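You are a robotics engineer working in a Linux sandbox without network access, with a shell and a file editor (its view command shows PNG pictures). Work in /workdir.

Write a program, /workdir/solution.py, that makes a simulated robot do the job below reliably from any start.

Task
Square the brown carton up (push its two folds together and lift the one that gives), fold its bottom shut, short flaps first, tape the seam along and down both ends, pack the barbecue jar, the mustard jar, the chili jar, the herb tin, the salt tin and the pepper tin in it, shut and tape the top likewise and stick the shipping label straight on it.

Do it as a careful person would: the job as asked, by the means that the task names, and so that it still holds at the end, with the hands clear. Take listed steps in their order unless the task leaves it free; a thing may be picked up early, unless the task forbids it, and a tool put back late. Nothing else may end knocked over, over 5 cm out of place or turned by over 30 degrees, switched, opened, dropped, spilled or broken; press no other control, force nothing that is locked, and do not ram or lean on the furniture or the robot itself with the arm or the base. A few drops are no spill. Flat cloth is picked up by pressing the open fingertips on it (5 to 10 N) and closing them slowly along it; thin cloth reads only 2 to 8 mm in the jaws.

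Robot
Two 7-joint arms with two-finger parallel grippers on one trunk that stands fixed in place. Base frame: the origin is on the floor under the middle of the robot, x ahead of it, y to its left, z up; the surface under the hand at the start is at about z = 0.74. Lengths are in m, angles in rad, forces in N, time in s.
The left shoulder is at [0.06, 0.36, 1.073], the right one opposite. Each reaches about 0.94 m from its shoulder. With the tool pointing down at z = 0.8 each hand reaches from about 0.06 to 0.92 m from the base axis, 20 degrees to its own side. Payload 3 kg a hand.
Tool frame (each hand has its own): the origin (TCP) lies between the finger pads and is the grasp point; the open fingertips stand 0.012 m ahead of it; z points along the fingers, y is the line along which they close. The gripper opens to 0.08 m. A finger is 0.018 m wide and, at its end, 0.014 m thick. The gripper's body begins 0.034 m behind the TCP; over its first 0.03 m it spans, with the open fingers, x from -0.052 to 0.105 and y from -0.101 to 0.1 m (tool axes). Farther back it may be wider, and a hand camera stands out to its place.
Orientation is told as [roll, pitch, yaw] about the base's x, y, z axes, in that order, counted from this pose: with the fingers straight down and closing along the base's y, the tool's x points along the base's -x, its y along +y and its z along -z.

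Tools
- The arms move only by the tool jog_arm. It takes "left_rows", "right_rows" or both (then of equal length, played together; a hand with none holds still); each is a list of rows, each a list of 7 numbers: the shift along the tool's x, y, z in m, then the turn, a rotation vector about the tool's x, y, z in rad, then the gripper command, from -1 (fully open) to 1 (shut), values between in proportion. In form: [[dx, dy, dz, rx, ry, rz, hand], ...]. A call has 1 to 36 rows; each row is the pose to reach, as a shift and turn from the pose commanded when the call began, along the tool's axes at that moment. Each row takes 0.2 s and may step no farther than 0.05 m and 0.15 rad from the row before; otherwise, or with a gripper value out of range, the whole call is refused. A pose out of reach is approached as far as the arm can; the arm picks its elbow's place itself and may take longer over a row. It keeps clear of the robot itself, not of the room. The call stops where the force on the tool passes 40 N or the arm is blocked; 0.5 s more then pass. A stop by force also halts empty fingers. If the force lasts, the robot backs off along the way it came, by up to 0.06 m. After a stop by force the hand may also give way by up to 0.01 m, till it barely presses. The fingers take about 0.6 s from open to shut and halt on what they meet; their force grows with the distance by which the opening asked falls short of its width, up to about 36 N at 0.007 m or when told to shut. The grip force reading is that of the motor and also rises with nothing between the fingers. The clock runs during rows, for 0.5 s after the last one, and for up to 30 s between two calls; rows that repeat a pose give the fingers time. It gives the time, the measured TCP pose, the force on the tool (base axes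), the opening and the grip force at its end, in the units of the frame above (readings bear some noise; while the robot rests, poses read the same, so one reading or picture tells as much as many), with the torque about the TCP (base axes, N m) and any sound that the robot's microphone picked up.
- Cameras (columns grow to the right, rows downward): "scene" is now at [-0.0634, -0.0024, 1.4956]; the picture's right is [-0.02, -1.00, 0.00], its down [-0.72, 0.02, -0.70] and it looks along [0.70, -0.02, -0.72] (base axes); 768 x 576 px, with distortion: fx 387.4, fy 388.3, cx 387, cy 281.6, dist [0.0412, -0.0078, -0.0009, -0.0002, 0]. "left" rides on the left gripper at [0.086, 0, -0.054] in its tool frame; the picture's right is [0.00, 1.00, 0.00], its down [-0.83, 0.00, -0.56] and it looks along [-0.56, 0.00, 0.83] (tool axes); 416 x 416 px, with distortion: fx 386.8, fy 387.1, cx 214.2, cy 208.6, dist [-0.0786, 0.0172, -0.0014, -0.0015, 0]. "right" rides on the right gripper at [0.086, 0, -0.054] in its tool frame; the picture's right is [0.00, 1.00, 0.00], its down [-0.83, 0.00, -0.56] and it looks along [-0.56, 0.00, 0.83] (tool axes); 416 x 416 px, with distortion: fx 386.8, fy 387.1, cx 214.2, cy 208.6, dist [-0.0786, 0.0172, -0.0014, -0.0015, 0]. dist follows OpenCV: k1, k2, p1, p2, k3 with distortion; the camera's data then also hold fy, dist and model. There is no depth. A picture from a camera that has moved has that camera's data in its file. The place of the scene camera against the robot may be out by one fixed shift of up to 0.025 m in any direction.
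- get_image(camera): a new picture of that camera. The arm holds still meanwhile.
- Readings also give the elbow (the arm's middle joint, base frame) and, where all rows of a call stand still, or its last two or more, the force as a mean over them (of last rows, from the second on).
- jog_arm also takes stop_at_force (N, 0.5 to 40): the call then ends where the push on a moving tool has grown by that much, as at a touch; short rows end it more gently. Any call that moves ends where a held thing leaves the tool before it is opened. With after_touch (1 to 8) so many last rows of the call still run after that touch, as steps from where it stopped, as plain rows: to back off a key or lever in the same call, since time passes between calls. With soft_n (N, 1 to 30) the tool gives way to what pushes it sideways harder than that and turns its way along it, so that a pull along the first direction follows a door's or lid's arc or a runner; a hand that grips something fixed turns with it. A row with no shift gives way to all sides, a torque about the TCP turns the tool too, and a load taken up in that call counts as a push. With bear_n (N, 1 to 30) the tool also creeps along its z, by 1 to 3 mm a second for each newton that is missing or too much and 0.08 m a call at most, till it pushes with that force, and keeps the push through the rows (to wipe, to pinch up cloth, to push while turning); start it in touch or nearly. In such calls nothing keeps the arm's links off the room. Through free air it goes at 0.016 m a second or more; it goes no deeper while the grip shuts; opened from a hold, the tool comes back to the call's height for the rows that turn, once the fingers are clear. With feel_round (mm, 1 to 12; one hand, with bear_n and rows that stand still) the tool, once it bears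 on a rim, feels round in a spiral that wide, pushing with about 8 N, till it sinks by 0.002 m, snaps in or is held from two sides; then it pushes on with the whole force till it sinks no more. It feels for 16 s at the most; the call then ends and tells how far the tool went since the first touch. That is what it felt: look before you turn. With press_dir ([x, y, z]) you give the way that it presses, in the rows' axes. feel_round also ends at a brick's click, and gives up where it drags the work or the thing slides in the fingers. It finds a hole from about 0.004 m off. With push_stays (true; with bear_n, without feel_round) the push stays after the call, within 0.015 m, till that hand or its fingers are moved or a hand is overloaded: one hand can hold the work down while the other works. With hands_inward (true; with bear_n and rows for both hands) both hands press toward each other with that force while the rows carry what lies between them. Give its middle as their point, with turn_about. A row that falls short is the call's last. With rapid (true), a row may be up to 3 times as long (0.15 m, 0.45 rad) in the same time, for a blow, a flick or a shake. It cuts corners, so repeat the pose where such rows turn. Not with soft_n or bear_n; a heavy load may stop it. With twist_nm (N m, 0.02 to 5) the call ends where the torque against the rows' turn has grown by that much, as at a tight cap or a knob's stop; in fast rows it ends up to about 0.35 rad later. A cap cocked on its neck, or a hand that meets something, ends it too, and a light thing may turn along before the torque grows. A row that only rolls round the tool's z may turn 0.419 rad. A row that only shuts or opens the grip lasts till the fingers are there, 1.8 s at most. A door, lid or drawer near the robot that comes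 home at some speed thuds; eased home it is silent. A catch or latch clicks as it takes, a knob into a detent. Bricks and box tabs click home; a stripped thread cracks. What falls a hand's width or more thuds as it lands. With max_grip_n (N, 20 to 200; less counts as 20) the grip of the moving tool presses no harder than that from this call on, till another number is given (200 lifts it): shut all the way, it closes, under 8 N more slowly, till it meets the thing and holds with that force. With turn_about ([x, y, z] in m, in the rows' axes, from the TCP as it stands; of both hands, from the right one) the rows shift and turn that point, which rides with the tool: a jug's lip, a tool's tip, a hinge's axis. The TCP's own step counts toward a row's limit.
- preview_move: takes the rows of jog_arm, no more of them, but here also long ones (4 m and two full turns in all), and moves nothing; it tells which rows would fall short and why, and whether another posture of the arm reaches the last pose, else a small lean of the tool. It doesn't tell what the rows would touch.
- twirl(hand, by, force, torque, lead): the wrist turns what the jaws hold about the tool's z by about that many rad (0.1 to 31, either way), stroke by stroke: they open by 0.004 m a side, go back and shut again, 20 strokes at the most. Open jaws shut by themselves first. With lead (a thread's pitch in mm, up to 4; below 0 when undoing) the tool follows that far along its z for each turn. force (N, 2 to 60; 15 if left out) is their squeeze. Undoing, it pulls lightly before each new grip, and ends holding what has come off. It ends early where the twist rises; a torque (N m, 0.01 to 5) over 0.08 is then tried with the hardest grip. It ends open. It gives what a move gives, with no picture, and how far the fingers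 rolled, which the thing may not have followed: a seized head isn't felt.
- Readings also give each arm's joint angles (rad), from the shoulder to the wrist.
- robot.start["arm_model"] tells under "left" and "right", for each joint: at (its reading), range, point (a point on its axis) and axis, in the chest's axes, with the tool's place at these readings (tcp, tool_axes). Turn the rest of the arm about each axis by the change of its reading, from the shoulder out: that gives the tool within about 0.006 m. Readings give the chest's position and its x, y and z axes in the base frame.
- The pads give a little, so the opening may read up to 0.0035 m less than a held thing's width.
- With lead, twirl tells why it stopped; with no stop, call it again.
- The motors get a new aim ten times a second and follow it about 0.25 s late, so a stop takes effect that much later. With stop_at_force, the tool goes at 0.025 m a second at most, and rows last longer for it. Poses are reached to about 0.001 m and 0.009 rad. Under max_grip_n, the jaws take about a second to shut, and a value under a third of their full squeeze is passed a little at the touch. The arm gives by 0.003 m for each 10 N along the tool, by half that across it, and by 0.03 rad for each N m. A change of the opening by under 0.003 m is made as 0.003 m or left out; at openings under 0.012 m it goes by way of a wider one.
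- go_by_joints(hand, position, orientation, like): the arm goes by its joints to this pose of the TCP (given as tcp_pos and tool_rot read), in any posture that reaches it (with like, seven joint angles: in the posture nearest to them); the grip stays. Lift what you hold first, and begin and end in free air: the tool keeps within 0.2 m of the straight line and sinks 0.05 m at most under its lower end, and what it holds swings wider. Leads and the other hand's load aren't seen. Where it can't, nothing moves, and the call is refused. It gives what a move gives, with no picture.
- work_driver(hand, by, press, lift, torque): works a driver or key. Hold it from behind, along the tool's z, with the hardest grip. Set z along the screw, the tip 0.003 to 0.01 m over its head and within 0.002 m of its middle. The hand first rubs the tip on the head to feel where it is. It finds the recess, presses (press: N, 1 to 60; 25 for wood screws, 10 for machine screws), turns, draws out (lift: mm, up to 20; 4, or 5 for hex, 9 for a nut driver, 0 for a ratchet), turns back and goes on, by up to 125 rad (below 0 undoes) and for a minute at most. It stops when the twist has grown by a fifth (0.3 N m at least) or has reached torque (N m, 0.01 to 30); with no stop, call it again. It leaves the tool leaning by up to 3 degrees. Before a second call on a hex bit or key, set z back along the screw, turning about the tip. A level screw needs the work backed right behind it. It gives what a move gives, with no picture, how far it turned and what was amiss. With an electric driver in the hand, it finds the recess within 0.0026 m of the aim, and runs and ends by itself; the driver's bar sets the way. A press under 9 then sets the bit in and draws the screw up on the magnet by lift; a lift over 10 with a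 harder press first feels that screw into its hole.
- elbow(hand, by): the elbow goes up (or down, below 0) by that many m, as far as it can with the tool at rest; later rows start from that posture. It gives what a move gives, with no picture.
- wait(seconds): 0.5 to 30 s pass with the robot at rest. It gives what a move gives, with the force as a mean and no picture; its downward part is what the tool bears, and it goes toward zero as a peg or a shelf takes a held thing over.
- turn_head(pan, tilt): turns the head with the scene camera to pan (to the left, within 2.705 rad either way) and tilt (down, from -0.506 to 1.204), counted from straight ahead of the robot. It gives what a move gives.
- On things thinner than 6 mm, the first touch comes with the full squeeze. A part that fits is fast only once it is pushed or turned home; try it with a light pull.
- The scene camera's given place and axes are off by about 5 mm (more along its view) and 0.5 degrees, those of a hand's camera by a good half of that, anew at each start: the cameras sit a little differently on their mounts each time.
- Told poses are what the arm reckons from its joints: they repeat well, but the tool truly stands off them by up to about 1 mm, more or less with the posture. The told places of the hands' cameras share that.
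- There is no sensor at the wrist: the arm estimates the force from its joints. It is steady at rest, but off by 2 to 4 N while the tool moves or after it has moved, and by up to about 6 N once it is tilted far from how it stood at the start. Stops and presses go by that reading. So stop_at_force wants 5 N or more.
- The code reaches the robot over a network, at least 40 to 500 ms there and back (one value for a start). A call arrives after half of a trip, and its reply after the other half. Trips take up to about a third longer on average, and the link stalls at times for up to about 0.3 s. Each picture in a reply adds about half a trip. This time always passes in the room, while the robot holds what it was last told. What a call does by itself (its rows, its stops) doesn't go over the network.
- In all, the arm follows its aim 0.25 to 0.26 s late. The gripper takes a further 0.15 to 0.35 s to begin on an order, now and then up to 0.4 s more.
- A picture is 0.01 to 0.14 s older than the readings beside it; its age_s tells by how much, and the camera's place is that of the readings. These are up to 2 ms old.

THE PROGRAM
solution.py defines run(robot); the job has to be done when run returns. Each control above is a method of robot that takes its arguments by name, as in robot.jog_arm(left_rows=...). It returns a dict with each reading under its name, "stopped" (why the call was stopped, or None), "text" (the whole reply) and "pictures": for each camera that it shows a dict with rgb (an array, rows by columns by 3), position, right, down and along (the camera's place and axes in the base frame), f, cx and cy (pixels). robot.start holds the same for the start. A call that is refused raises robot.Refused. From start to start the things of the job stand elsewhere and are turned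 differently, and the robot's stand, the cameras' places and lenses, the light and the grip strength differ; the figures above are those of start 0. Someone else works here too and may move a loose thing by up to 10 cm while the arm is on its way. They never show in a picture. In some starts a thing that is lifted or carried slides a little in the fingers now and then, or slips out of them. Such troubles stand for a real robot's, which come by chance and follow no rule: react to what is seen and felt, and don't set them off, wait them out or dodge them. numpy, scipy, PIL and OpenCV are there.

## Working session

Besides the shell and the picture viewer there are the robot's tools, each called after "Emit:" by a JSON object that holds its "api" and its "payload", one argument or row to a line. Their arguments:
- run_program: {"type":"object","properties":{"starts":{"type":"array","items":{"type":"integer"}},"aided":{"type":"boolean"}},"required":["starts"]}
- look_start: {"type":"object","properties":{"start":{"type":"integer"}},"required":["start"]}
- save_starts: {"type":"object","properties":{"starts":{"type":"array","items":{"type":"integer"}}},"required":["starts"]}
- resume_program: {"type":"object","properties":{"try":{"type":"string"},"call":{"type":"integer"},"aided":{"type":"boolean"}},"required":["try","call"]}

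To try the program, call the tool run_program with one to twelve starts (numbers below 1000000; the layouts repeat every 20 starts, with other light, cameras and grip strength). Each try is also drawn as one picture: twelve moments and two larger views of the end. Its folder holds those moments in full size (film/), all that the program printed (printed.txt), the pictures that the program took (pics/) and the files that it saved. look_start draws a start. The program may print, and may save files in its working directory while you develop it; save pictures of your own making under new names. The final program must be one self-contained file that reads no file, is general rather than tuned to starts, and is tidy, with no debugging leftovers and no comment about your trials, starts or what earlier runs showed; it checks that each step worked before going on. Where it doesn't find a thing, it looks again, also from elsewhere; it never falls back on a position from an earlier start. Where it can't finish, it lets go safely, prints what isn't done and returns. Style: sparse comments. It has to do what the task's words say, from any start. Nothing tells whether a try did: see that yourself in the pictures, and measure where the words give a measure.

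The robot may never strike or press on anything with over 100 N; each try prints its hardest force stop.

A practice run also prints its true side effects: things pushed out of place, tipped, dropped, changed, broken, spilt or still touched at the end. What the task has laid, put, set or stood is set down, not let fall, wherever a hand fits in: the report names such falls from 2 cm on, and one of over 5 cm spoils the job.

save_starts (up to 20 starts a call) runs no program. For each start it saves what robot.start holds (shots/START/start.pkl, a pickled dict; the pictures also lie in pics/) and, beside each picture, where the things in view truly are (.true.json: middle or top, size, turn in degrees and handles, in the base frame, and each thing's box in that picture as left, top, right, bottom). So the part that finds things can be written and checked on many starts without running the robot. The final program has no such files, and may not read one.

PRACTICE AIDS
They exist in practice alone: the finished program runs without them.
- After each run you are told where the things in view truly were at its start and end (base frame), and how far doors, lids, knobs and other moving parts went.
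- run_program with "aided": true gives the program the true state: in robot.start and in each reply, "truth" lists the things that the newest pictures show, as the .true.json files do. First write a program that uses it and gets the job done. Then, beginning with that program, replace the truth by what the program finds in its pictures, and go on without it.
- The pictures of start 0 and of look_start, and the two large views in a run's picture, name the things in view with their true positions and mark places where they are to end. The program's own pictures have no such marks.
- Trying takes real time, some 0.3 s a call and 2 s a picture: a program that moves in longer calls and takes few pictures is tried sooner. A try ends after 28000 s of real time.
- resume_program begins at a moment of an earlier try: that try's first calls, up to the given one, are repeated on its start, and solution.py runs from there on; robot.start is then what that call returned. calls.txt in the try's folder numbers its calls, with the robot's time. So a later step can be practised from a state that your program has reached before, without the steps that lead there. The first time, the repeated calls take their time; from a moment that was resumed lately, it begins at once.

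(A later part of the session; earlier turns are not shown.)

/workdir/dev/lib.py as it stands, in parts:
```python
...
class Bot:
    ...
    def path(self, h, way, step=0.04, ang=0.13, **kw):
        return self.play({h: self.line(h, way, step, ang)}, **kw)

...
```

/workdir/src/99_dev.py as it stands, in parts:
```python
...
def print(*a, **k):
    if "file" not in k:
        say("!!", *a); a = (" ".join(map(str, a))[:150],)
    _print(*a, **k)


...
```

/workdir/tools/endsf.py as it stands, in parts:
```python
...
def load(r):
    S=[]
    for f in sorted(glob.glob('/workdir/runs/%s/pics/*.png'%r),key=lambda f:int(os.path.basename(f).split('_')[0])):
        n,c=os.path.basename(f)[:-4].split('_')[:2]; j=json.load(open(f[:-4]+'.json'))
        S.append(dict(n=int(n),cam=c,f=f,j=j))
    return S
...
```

View /workdir/v/e107a.png

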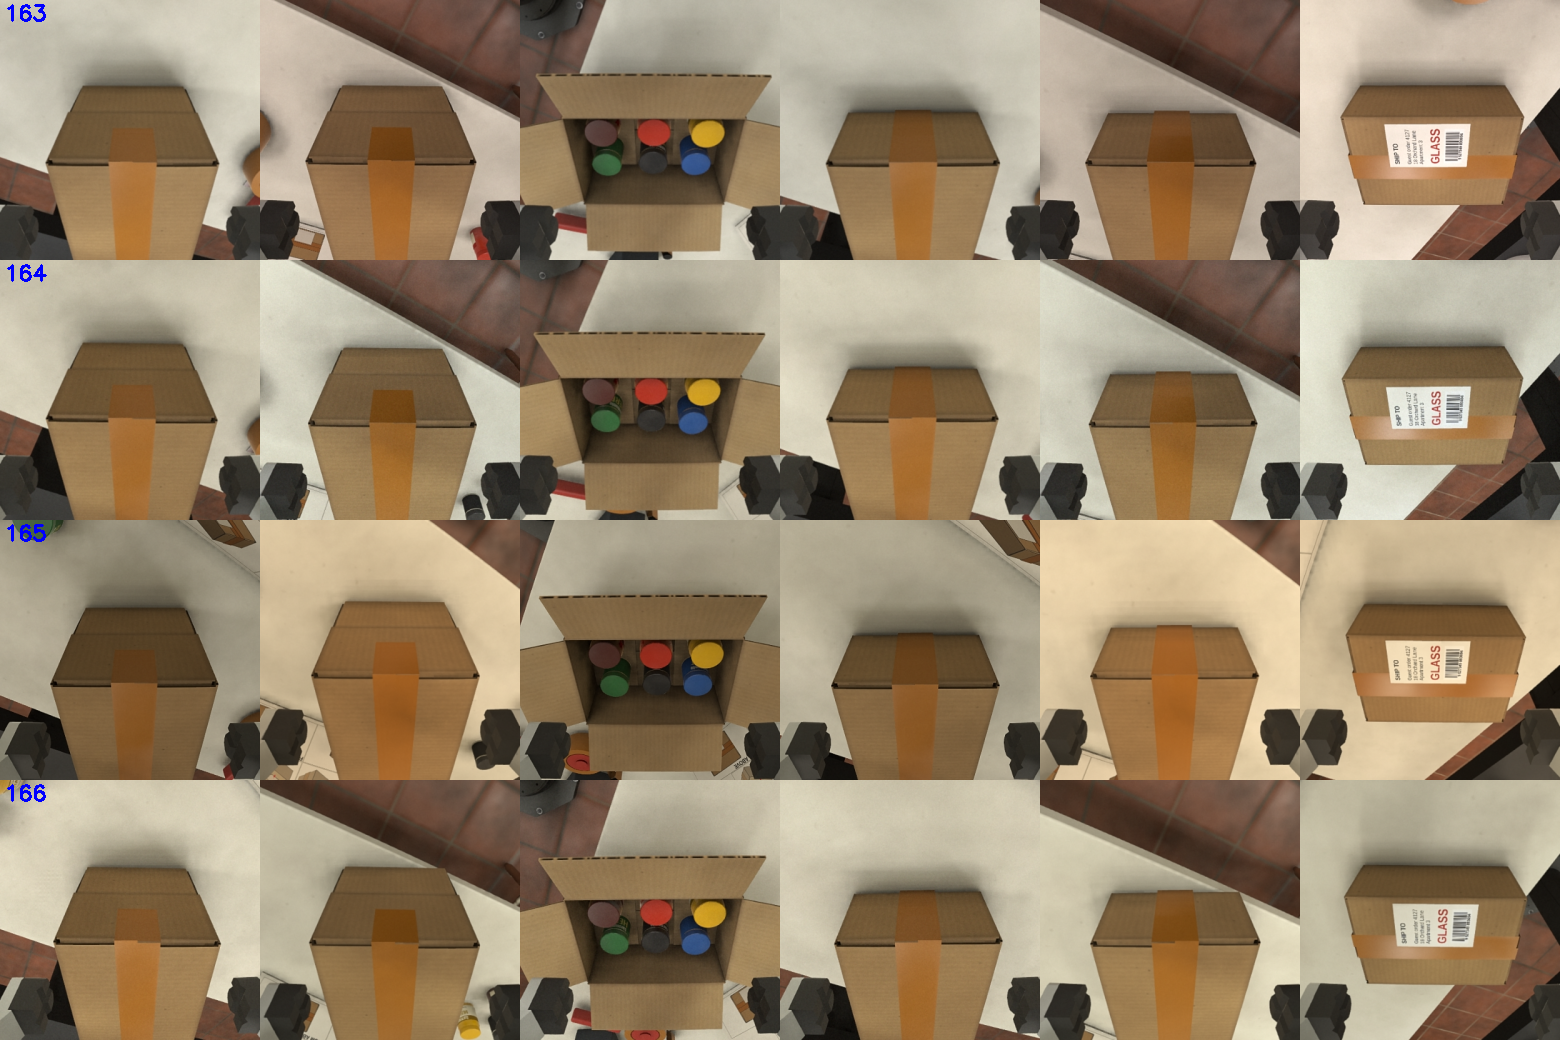

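View /workdir/v/e107b.png

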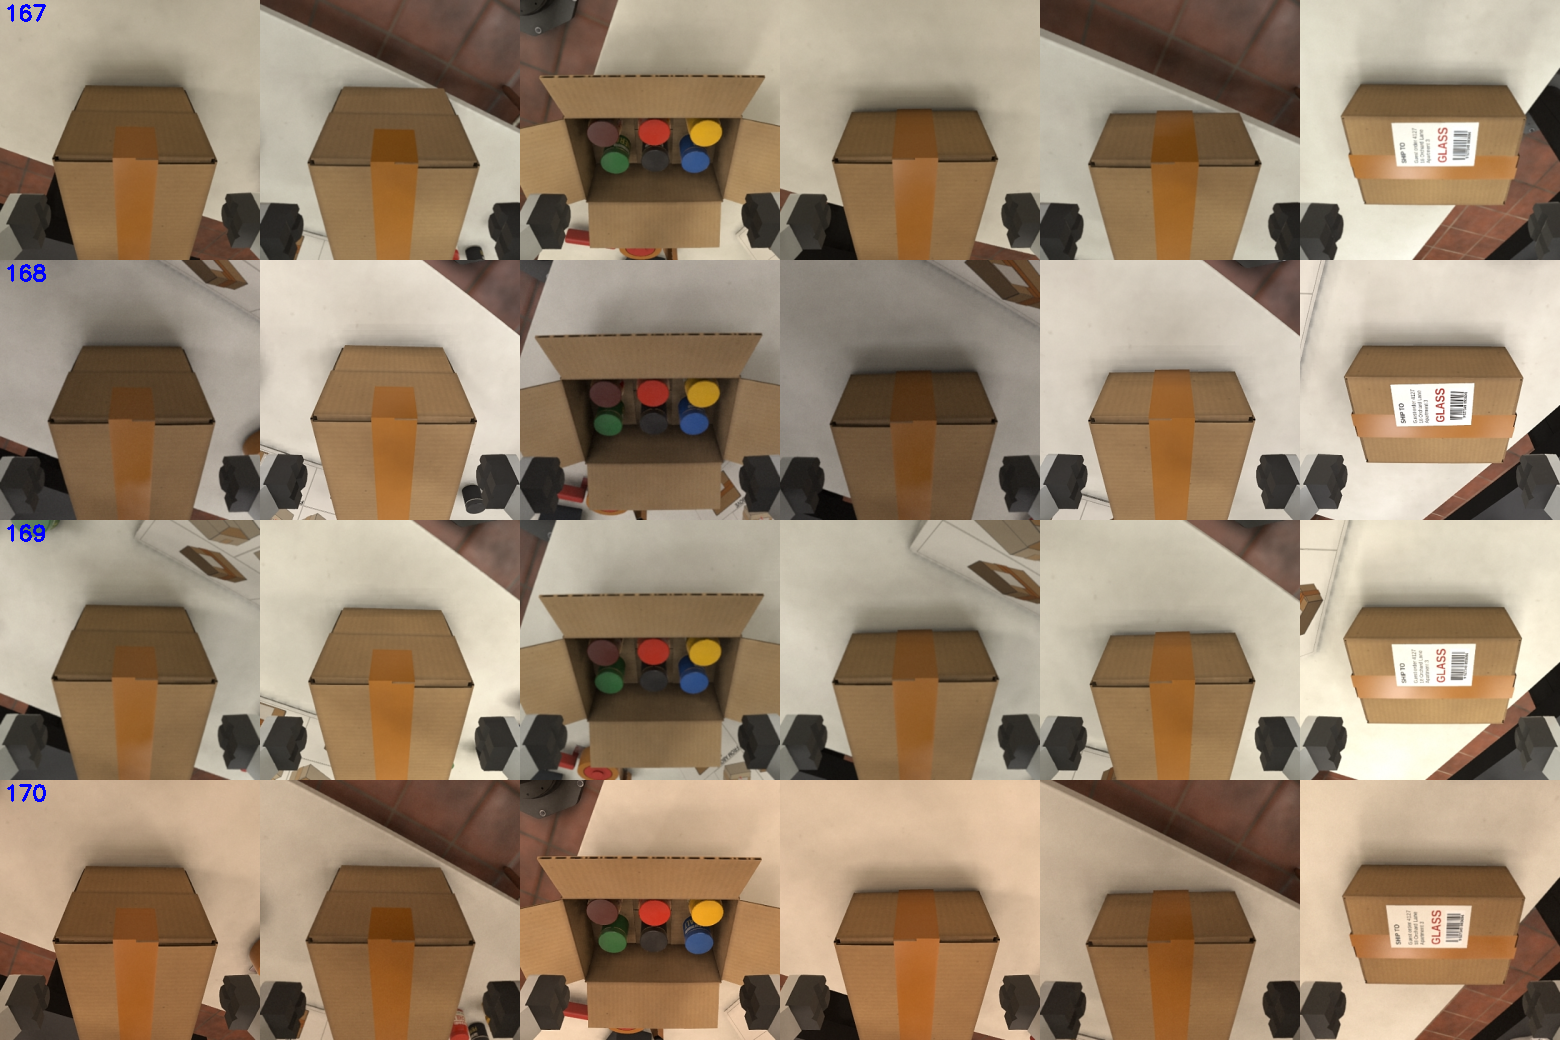

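View /workdir/v/e107c.png

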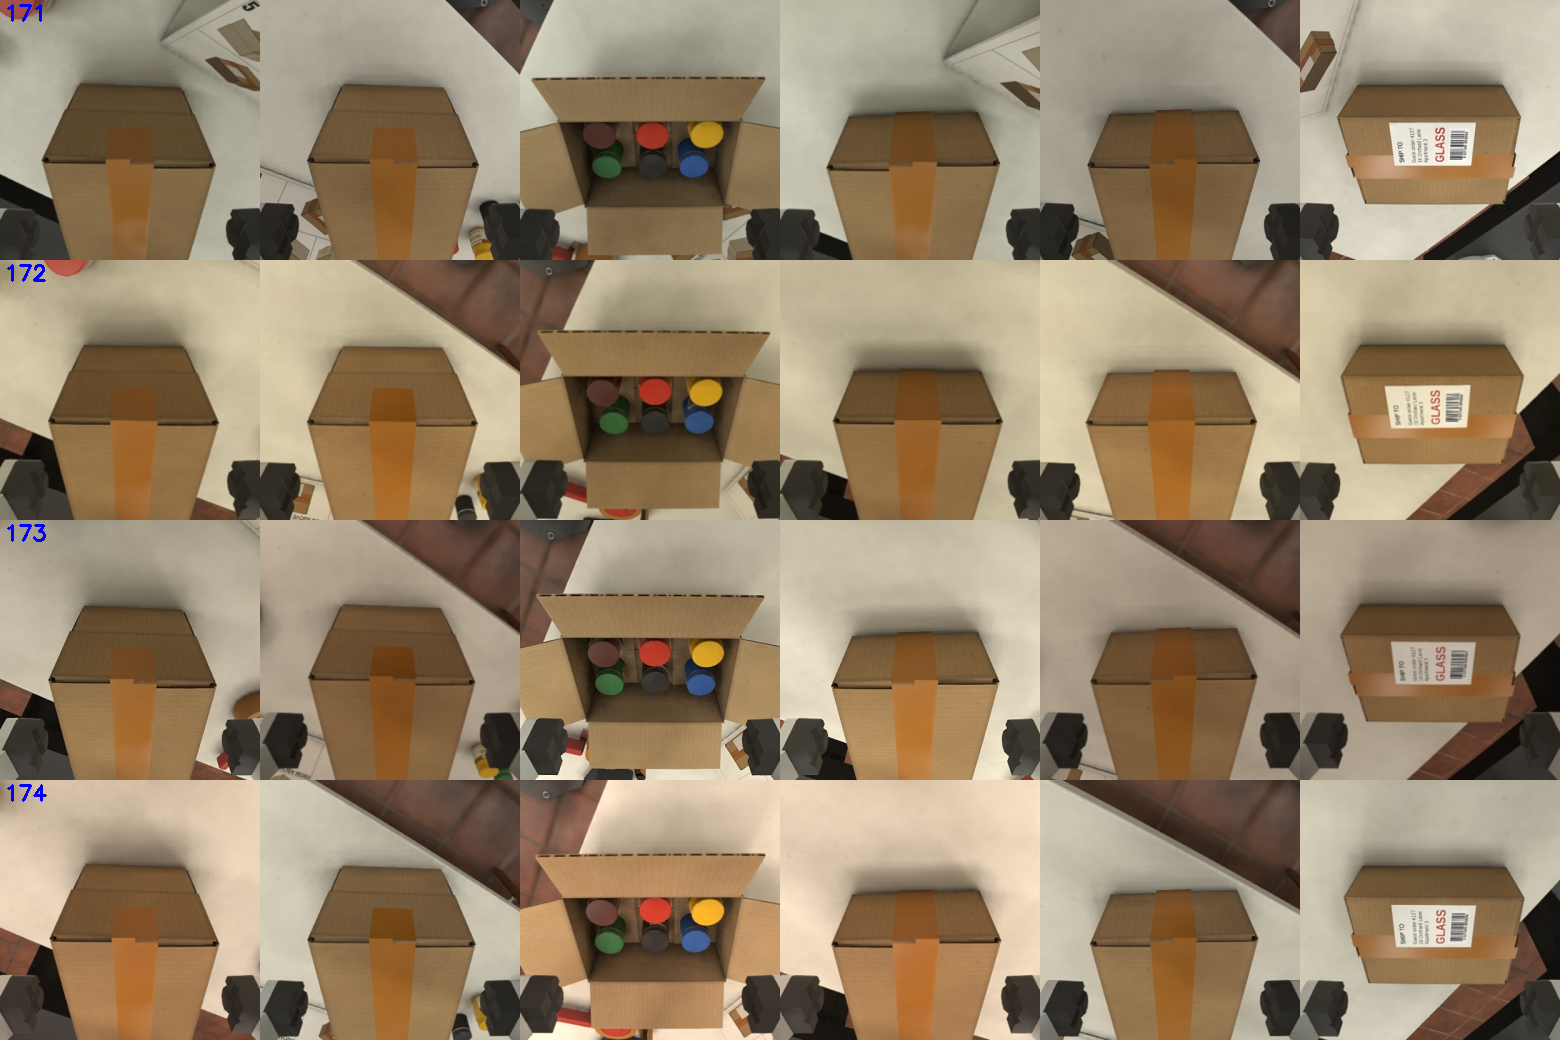

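```bash
cd /workdir && python3 - <<'E'
import sys; sys.path.insert(0,'tools')
from endsf import *
for r in ('164','165','172','173','174'):
    S=load('107_start'+r)
    print(r,' '.join('%d%s'%(s['n'],s['cam'][0]) for s in S if s['n']>255))
E
sed -n '/^class Bot/,$p' src/10_bot.py | sed -n 1,150p
```

```text
164 285l 286r 289l 290r 294r 298l 299r 318l 319r 323l 324r 333l 334r 345l 346r 353l 358l 363r 372l 379l 384l 389r 402r 408l 412l 415l 419l 424r 432l 438l 442l 454r 459l 464l 467l 470l 474l 479r 487l 495l 499l 504r 512l 521l 525l 530r 538l 545l 549l 555r 564l 568l 569r 582l 583r 607l 608r 612l 613r 627r 631r 634r 680l 681r 687l 688r 692r 696l 697r 698l 699r 704r 710r 715l 749l 750r 751l 752r
165 258r 264r 267r 317l 318r 322l 323r 328r 332l 333r 349l 350r 354l 355r 365l 366r 376l 377r 385l 389l 394r 402l 410l 414l 419r 427l 435l 439l 444r 452l 459l 464l 469r 481r 485l 489l 492l 496l 500l 510l 514l 519r 528l 535l 539l 544r 552l 560l 564l 569r 577l 581l 582r 596l 597r 614l 615r 619l 620r 633r 637r 640r 687l 688r 694l 695r 700r 703l 704r 705l 706r 710r 718r 723l 756l 757r 758l 759r
172 260r 266r 269r 315l 316r 323r 329l 330r 334l 335r 339r 343r 346r 359l 360r 367r 372r 375r 378r 394r 400l 401r 419l 420r 424l 425r 435l 436r 446l 447r 455l 459l 464r 473l 480l 485l 490r 498l 505l 508l 512l 523l 527l 532r 540l 548l 552l 557r 565l 572l 577l 582r 590l 597l 601l 606r 615l 619l 620r 634l 635r 652l 653r 657l 658r 671r 676r 679r 691l 692r 700r 705l 706r 719r 723r 727r 774l 775r 781l 782r 786r 789l 790r 791l 792r 797r 804r 809l 842l 843r 844l 845r
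173 300l 302r 306l 307r 312r 316l 317r 333l 334r 339l 340r 349l 350r 361l 362r 368l 372l 377r 386l 393l 397l 402r 411l 419l 423l 428r 437l 444l 448l 453r 467r 471l 476l 479l 482l 486l 491r 501l 508l 511l 515l 520r 529l 536l 540l 545r 553l 558l 559r 571l 572r 590l 591r 595l 596r 609r 613r 616r 665l 666r 672l 673r 677r 680l 681r 682l 683r 688r 695r 700l 736l 737r 738l 739r
174 294l 295r 299l 300r 304r 308l 309r 325l 326r 331l 332r 341l 342r 353l 354r 360l 364l 369r 383r 388l 393l 396l 400l 406r 415l 422l 426l 432r 440l 445l 449l 454r 463l 470l 474l 479r 488l 495l 499l 504r 519r 525l 529l 531l 535s 539l 555l 558l 562l 568r 576l 583l 587l 592r 601l 605l 606r 618l 619r 637l 638r 642l 643r 656r 660r 663r 712l 713r 719l 720r 724r 727l 728r 729l 730r 735r 741r 747l 781l 782r 783l 784r
class Bot:
    """Moves the hands through base-frame poses (position, axes, opening); a missing part stays as it is."""

    def __init__(self, robot):
        self.robot, self.last = robot, robot.start
        self.arm = {h: Arm(robot.start, h) for h in HANDS}
        self.p, self.R, self.w = {}, {}, {h: self.width(h) for h in HANDS}
        self.sounds, self.holding = "", set()
        self.sync(*HANDS)

    def call(self, name, **kw):
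        reply = getattr(self.robot, name)(**kw)
        if "left_tcp_pos" in reply:
            self.last = reply
        self.sounds += "".join(line for line in reply["text"].splitlines() if "heard" in line)
        if any(self.width(h) < 0.01 for h in self.holding):
            self.holding.clear()
            raise Trouble("the thing in the hand slipped out")
        return reply

    def heard(self, sound):
        found, self.sounds = sound in self.sounds, ""
        return found

    def pos(self, h):
        return np.array(self.last[h + "_tcp_pos"], float)

    def rot(self, h):
        return Rotation.from_euler("xyz", self.last[h + "_tool_rot"]).as_matrix() @ TOOL_DOWN

    def joints(self, h):
        return np.array(self.last[h + "_joint angles"], float)

    def force(self, h):
        return np.array(self.last[h + "_contact_force"], float)

    def width(self, h):
        return self.last[h + "_grip_width"]

    def sync(self, *hands):
        for h in hands:
            self.p[h], self.R[h] = self.pos(h), self.rot(h)

    def wait(self, seconds):
        self.call("wait", seconds=seconds)

    def play(self, paths, may_stop=False, **kw):
        """Runs one pose a row; tells whether the move was stopped."""
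        n = max(map(len, paths.values()))
        paths = {h: list(path) + [path[-1]] * (n - len(path)) for h, path in paths.items()}
        self.holding -= {h for h, path in paths.items() if path[-1][2] != SHUT}
        for i in range(0, n, 36):
            rows = {h + "_rows": [[*(self.R[h].T @ (p - self.p[h])).tolist(), *rotvec(self.R[h].T @ R).tolist(),
                                   float(np.clip(1 - 2 * w / OPEN, -1, 1))] for p, R, w in path[i:i + 36]]
                    for h, path in paths.items()}
            reply = self.call("jog_arm", **rows, **kw)
            for h, path in paths.items():
                self.p[h], self.R[h], self.w[h] = path[i:i + 36][-1]
            if reply["stopped"] or "out of reach" in reply["text"]:
                self.sync(*paths)
                if not may_stop:
                    raise Trouble("a move fell short (%s)" % (reply["stopped"] or "out of reach"))
                return True
        return False

    def line(self, h, way, step, angle):
        p0, R0, w0 = self.p[h], self.R[h], self.w[h]
        rows = []
        for pose in way if isinstance(way, list) else [way]:
            pose = pose if isinstance(pose, tuple) else (pose,)
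            p, R, w = (new if new is not None else old for new, old in zip(pose + (None, None), (p0, R0, w0)))
            rv = rotvec(R0.T @ R)
            n = max(1, math.ceil(norm(p - p0) / step), math.ceil(norm(rv) / angle))
            rows += [(p0 + (p - p0) * k / n, R0 @ Rotation.from_rotvec(rv * k / n).as_matrix(), w) for k in range(1, n + 1)]
            p0, R0, w0 = p, R, w
        return rows

    def go(self, left=None, right=None, step=0.04, angle=0.13, **kw):
        """Straight lines to a pose or through a list of poses."""
        ways = {h: way for h, way in zip(HANDS, (left, right)) if way is not None}
        return self.play({h: self.line(h, way, step, angle) for h, way in ways.items()}, **kw)

    def shift(self, left=None, right=None, **kw):
        return self.go(*(None if by is None else self.p[h] + by for h, by in zip(HANDS, (left, right))), **kw)

    def grip(self, left=None, right=None, **kw):
        return self.go(*(None if w is None else [(None, None, w)] * 2 for w in (left, right)), **kw)

    def clasp(self, h, name, least, most, **kw):
        """From here on till the hand opens, every call checks that the thing is still in it."""
        self.grip(**{h: SHUT}, **kw)
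        if not least < self.width(h) < most:
            raise Trouble("missed the " + name)
        self.holding.add(h)

    def rise(self, z, hands=HANDS, **kw):
        low = {h: np.r_[self.p[h][:2], z] for h in hands if self.p[h][2] < z - 0.005}
        if low:
            self.go(**low, **kw)

    def swing(self, h, p, R, w):
        """Rows on a straight line, turning the way the joints would."""
        arm = self.arm[h]
        q0, q1 = arm.unwind(self.joints(h))[-1], arm.posture(p, R)
        f = np.linspace(0, 1, 9)
        Rs = [self.R[h]] + [arm.chain(q0 + (q1 - q0) * s)[1] for s in f[1:-1]] + [R]
        stride = norm(p - self.p[h]) / 8 / 0.045
        cost = np.r_[0, np.cumsum([max(stride, norm(rotvec(a.T @ b)) / 0.14, 1e-3) for a, b in zip(Rs, Rs[1:])])]
        t = np.minimum(np.linspace(0, cost[-1], math.ceil(cost[-1]) + 1)[1:], cost[-1])
        turns = Slerp(cost, Rotation.from_matrix(Rs))(t).as_matrix()
        return [(self.p[h] + (p - self.p[h]) * s, Rk, w) for s, Rk in zip(np.interp(t, cost, f), turns)]

    def travel(self, left=None, right=None):
        """Through free air to poses that may be turned a long way; the hands keep apart while they turn."""
        goals = {h: (*goal, self.w[h])[:3] for h, goal in zip(HANDS, (left, right)) if goal is not None}

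        def spread(p):
            lack = max(0.0, 0.3 - (p["left"][1] - p["right"][1]))
            return {h: p[h] + OUTWARD[h] * lack / len(goals) for h in goals} if lack > 0.01 else None

        start, end = spread(self.p), spread({**self.p, **{h: goal[0] for h, goal in goals.items()}})
        if start:
            self.go(**start, may_stop=True)
        self.play({h: self.swing(h, end[h] if end else p, R, w) for h, (p, R, w) in goals.items()})
        for h in goals:
            self.settle(h)
        self.sync(*goals)
        self.go(**goals)

    def by_joints(self, h, p, R, q):
        reply = self.call("go_by_joints", hand=h, position=p.tolist(), like=q.tolist(),
                          orientation=Rotation.from_matrix(R @ TOOL_DOWN).as_euler("xyz").tolist())
        self.sync(h)
        if reply["stopped"]:
            raise Trouble("a move fell short (%s)" % reply["stopped"])

    def settle(self, h, elbow=ELBOW, slack=4):
        """Brings an elbow that has drifted back, in short steps so that the tool stays put."""
        way, p, R = self.arm[h].unwind(self.joints(h), elbow), self.p[h], self.R[h]
        if len(way) > slack:
            for k in np.linspace(0, len(way) - 1, math.ceil((len(way) - 1) / 6) + 1)[1:]:
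                self.by_joints(h, p, R, way[round(k)])

    def elbows_up(self):
        for h in HANDS:
            _, shoulder, _, elbow, wrist = self.arm[h].chain(self.joints(h))[2][:5]
            line = unit(wrist - shoulder)
            if unit(np.cross(line, elbow - shoulder)) @ unit(np.cross(line, Z)) < cos(25):
                self.call("elbow", hand=h, by=0.3)
```

View /workdir/runs/107_start172/film.png

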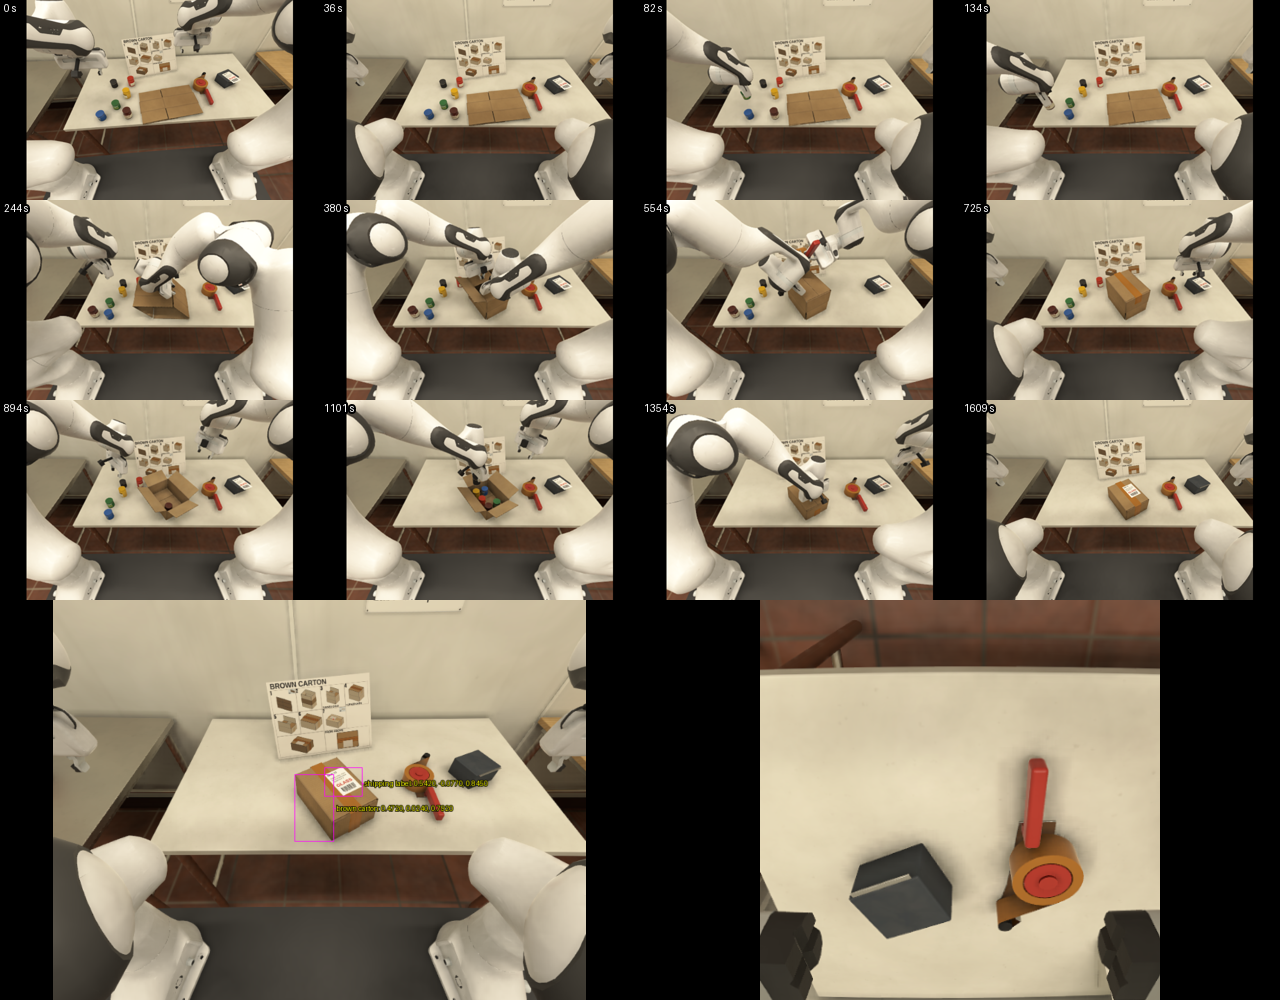

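```bash
cd /workdir && python3 - <<'E'
import numpy as np,cv2,glob
from PIL import Image
def g(r,names):
    ims=[]
    for n in names.split():
        f=glob.glob(f'runs/107_start{r}/pics/{n}_*.png')[0]
        i=cv2.resize(np.array(Image.open(f).convert('RGB')),(260,260),interpolation=cv2.INTER_AREA)
        cv2.putText(i,r+' '+n,(4,18),0,0.55,(0,0,255),2); ims.append(i)
    return ims
ims=g('164','408 412 568 569 582 607')+g('165','485 489 492 496 510 514')+g('172','323 339 367 372 700 723')+g('173','471 476 479')+g('174','388 393 396 525 529 531 535 539 555')
Image.fromarray(np.vstack([np.hstack(ims[k:k+6]) for k in range(0,30,6)])).save('v/slips107.png')
E
grep -n "" runs/107_start164/calls.txt | sed -n 520,570p | cut -d: -f2 | tr '\n' ';'; sed -n '/def flare/,/def expect/p' src/40_job.py
```

```text
520 934.0 s jog_arm;521 935.4 s jog_arm;522 942.7 s jog_arm;523 953.5 s wait;524 956.7 s jog_arm;525 958.0 s jog_arm;526 959.4 s jog_arm;527 962.7 s jog_arm;528 963.7 s jog_arm;529 964.1 s get_image;530 964.6 s get_image;531 965.9 s jog_arm;532 967.8 s jog_arm;533 969.2 s jog_arm;534 970.6 s jog_arm;535 974.1 s jog_arm;536 980.5 s jog_arm;537 982.9 s jog_arm;538 989.4 s jog_arm;539 1015.2 s wait;540 1018.8 s jog_arm;541 1020.0 s jog_arm;542 1021.4 s jog_arm;543 1023.8 s jog_arm;544 1025.2 s wait;545 1026.4 s jog_arm;546 1027.4 s jog_arm;547 1028.5 s jog_arm;548 1033.5 s go_by_joints;549 1036.6 s jog_arm;550 1038.2 s go_by_joints;551 1039.9 s go_by_joints;552 1040.9 s jog_arm;553 1041.2 s get_image;554 1041.7 s get_image;555 1044.3 s jog_arm;556 1045.4 s jog_arm;557 1046.5 s jog_arm;558 1046.8 s get_image;559 1047.3 s get_image;560 1048.6 s jog_arm;561 1050.1 s jog_arm;562 1051.1 s jog_arm;563 1054.4 s jog_arm;564 1055.9 s jog_arm;565 1057.3 s jog_arm;566 1059.8 s jog_arm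;567 1064.0 s jog_arm;568 1065.6 s jog_arm;569 1067.1 s jog_arm;570 1068.2 s jog_arm;    def flare(self, kind):
        bot = self.bot
        keys = [(12, 0.068, 12), (-60, 0.068, 0), (-108 if kind == "long" else -118, 0.06, 0)]
        arcs = [flap_arc(hinge, keys, inside=True) for hinge in hinges(self.box, kind)]
        bot.travel(*(raised(arc[0], 0.05) for arc in arcs))
        bot.go(*(arc[:1] + arc + arc[-1:] * 8 for arc in arcs), step=0.02)
        bot.go(*(raised(arc[-1], 0.12)[0] + n * 0.025 for arc, (_, n) in zip(arcs, hinges(self.box, kind))))

    def fold_short(self):
        bot, pair, end = self.bot, hinges(self.box, "short"), (104, 0.052, 15)
        arcs = [flap_arc(hinge, [(min(rest, 0) - 3, 0.066, 0), (10, 0.066, 5), (55, 0.062, 10), end])
                for hinge, rest in zip(pair, self.box.flaps[2:])]
        n = min(map(len, arcs))
        arcs = [[arc[k] for k in np.linspace(0, len(arc) - 1, n).round().astype(int)] for arc in arcs]
        outside = [moved(arc[0], -inward * 0.014) for arc, (_, inward) in zip(arcs, pair)]
        bot.travel(*(raised(pose, 0.05) for pose in outside))
        bot.go(*outside, step=0.02)
        bot.go(*arcs, step=0.02)
        bot.wait(10)
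        bot.go(*(flap_arc(hinge, [end, (42, 0.062, 10)]) for hinge in pair))

    def fold_long(self):
        """The left hand keeps the short flaps down until the right long flap lies on them."""
        bot, box = self.bot, self.box
        pair = hinges(box, "long")
        arcs = [closing(hinge, rest - 2, 90) for hinge, rest in zip(pair, box.flaps)]
        outside = [moved(arc[0], -inward * 0.025) for arc, (_, inward) in zip(arcs, pair)]
        if box.flaps[1] < 26:
            holder = [holding(box, deg) for deg in np.linspace(50, 93, 12)]
            bot.travel(raised(holder[0], 0.06), raised(outside[1], 0.07))
            bot.go(raised(holder[0], 0.015), outside[1], step=0.025)
            bot.go(holder, step=0.008)
            bot.go(right=arcs[1], step=0.015)
            bot.go([moved(holder[-1], Z * 0.075 + box.side * 0.015), raised(outside[0], 0.08), outside[0]])
        else:
            bot.travel(*(raised(pose, 0.08) for pose in outside))
            bot.go(outside[0], outside[1:] + arcs[1], step=0.015)
        bot.go(arcs[0], step=0.015)
        bot.wait(25)
        bot.go(*(closing(hinge, 90, 20) for hinge in pair))

    def expect(self, state, what):
```

View /workdir/v/slips107.png

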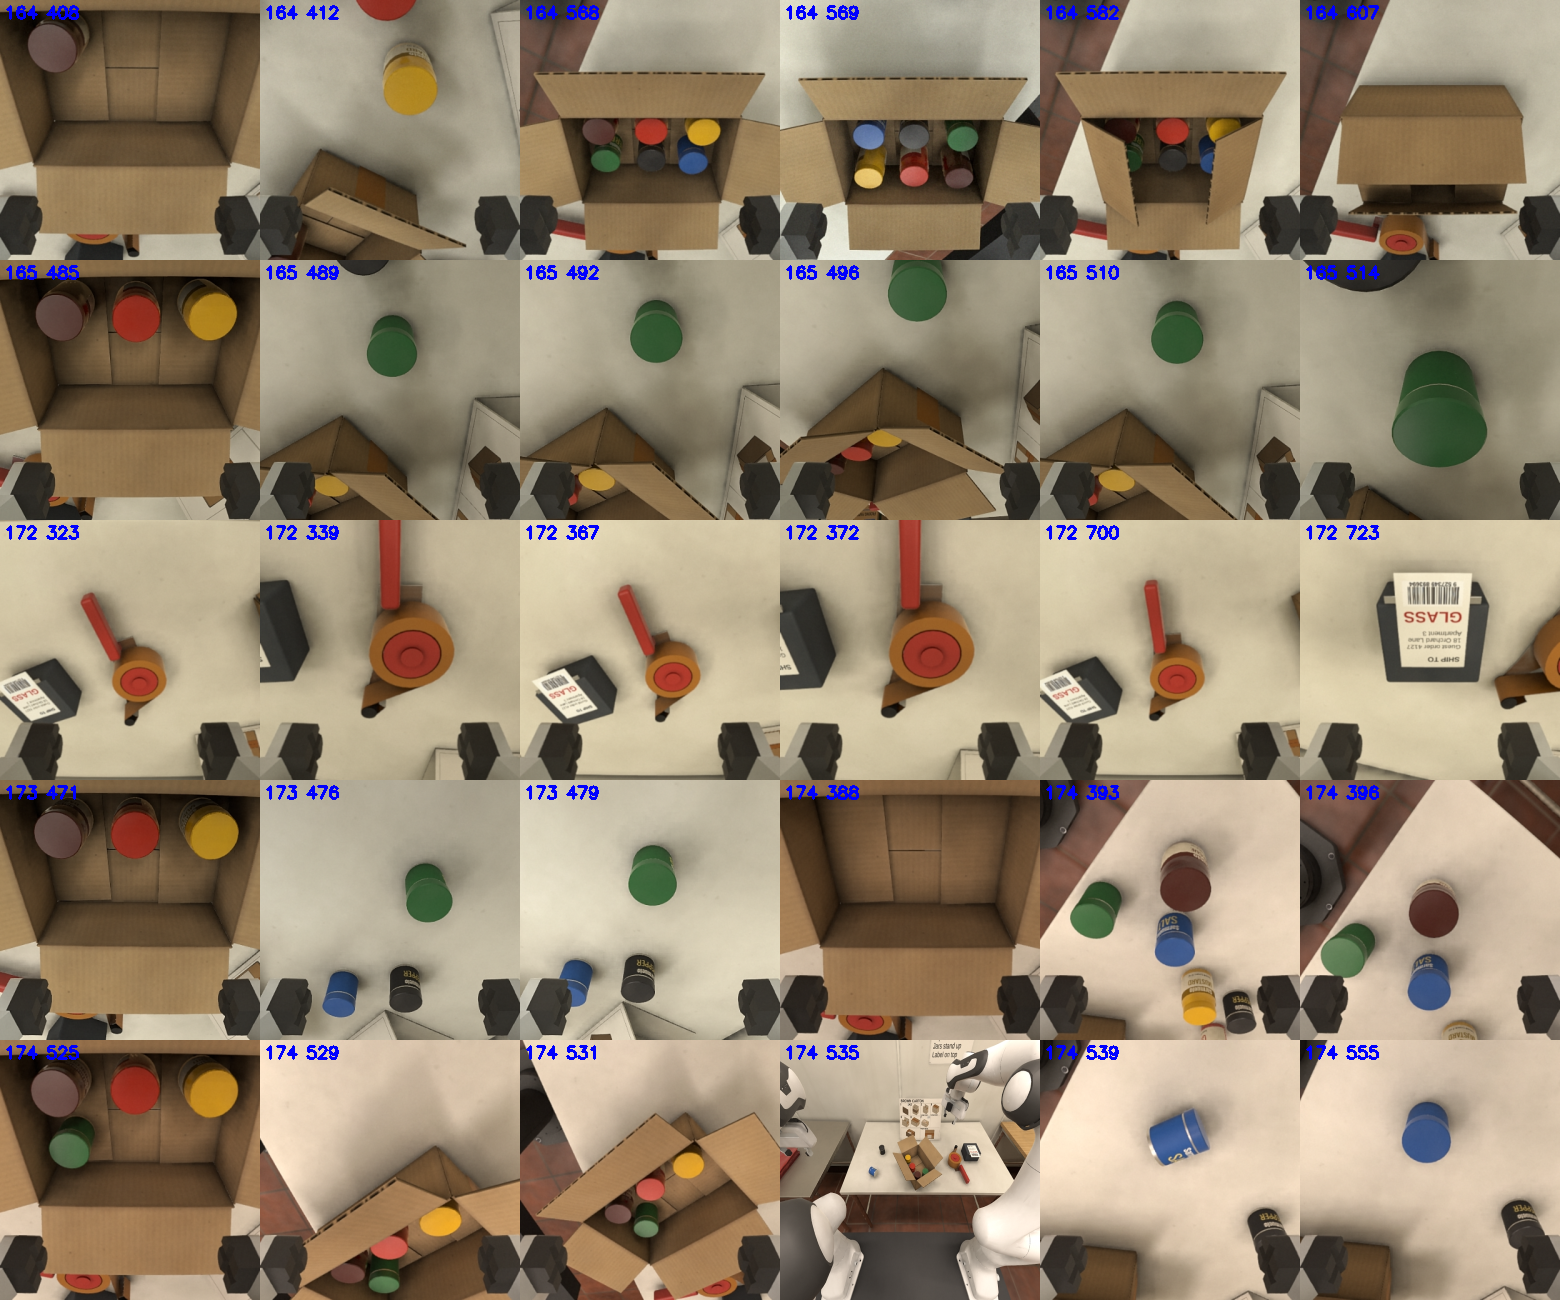

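```bash
cd /workdir && cmp solution.py runs/107_start174/solution.py && cmp solution.py runs/106_start151/solution.py && echo "identical to the tested file"; python3 tools/lint.py | tail -3; grep -nE "^(import|from) " solution.py; echo "-- file access / truth:"; grep -nE "[^_.a-z]open\(|pickle|np\.load|imread|truth|\.save\(|sleep" solution.py; echo "-- comments:"; grep -nE "#" solution.py | sed -E 's/^([0-9]+):.*#/\1: #/' | cut -c1-130; sed -n '/^def run/,$p' solution.py; grep -l "Not done" runs/10[67]_*/printed.txt | wc -l
```

```text
identical to the tested file
1884 lines; over 120: 52 over 140: 1 max 141
comments 24 docstrings 82
2:import math
3:from functools import partial
4:from itertools import product
6:import cv2
7:import numpy as np
8:from scipy.spatial.transform import Rotation, Slerp
-- file access / truth:
-- comments:
13: # third joint of the plain posture
16: # TCP to the finger's end; half a finger's width
25: # the carton's inside
27: # height of the shut end that faces up
31: # degrees inward: long, then short flaps
33: # from the grasp, which lies close to the gun's heavy head
34: # leaning pads span more of the handle
35: # half of what the roller sinks in a weak grip, till the handle meets the camera
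36: # a grasp at the handle's end, and from there to the roller's rim
154: # a stretched elbow is singular
374: # the flap's edge rides on the fingers' side
471: # Log of red and of blue over green, with the table as white: under glare, in full; the tolerance; the brightness.
659: # as the hand's camera sees it
907: # friction makes the reading jump when the arm turns back
926: # turns the shoulder out of the handle's way
1044: # Finding things
1101: # where both arms reach every side
1177: # Jars and tins
1404: # The carton
1446: # the creases need time to take the bend
1529: # Flaps
1598: # Tape
1680: # clear of the roller
1807: # Label
def run(robot):
    job = Job(robot)
    steps = job.steps()
    for k, (name, step) in enumerate(steps):
        if not job.attempt(name, step):
            print("Not done: " + ", ".join(name for name, _ in steps[k:]))
            return
0
```

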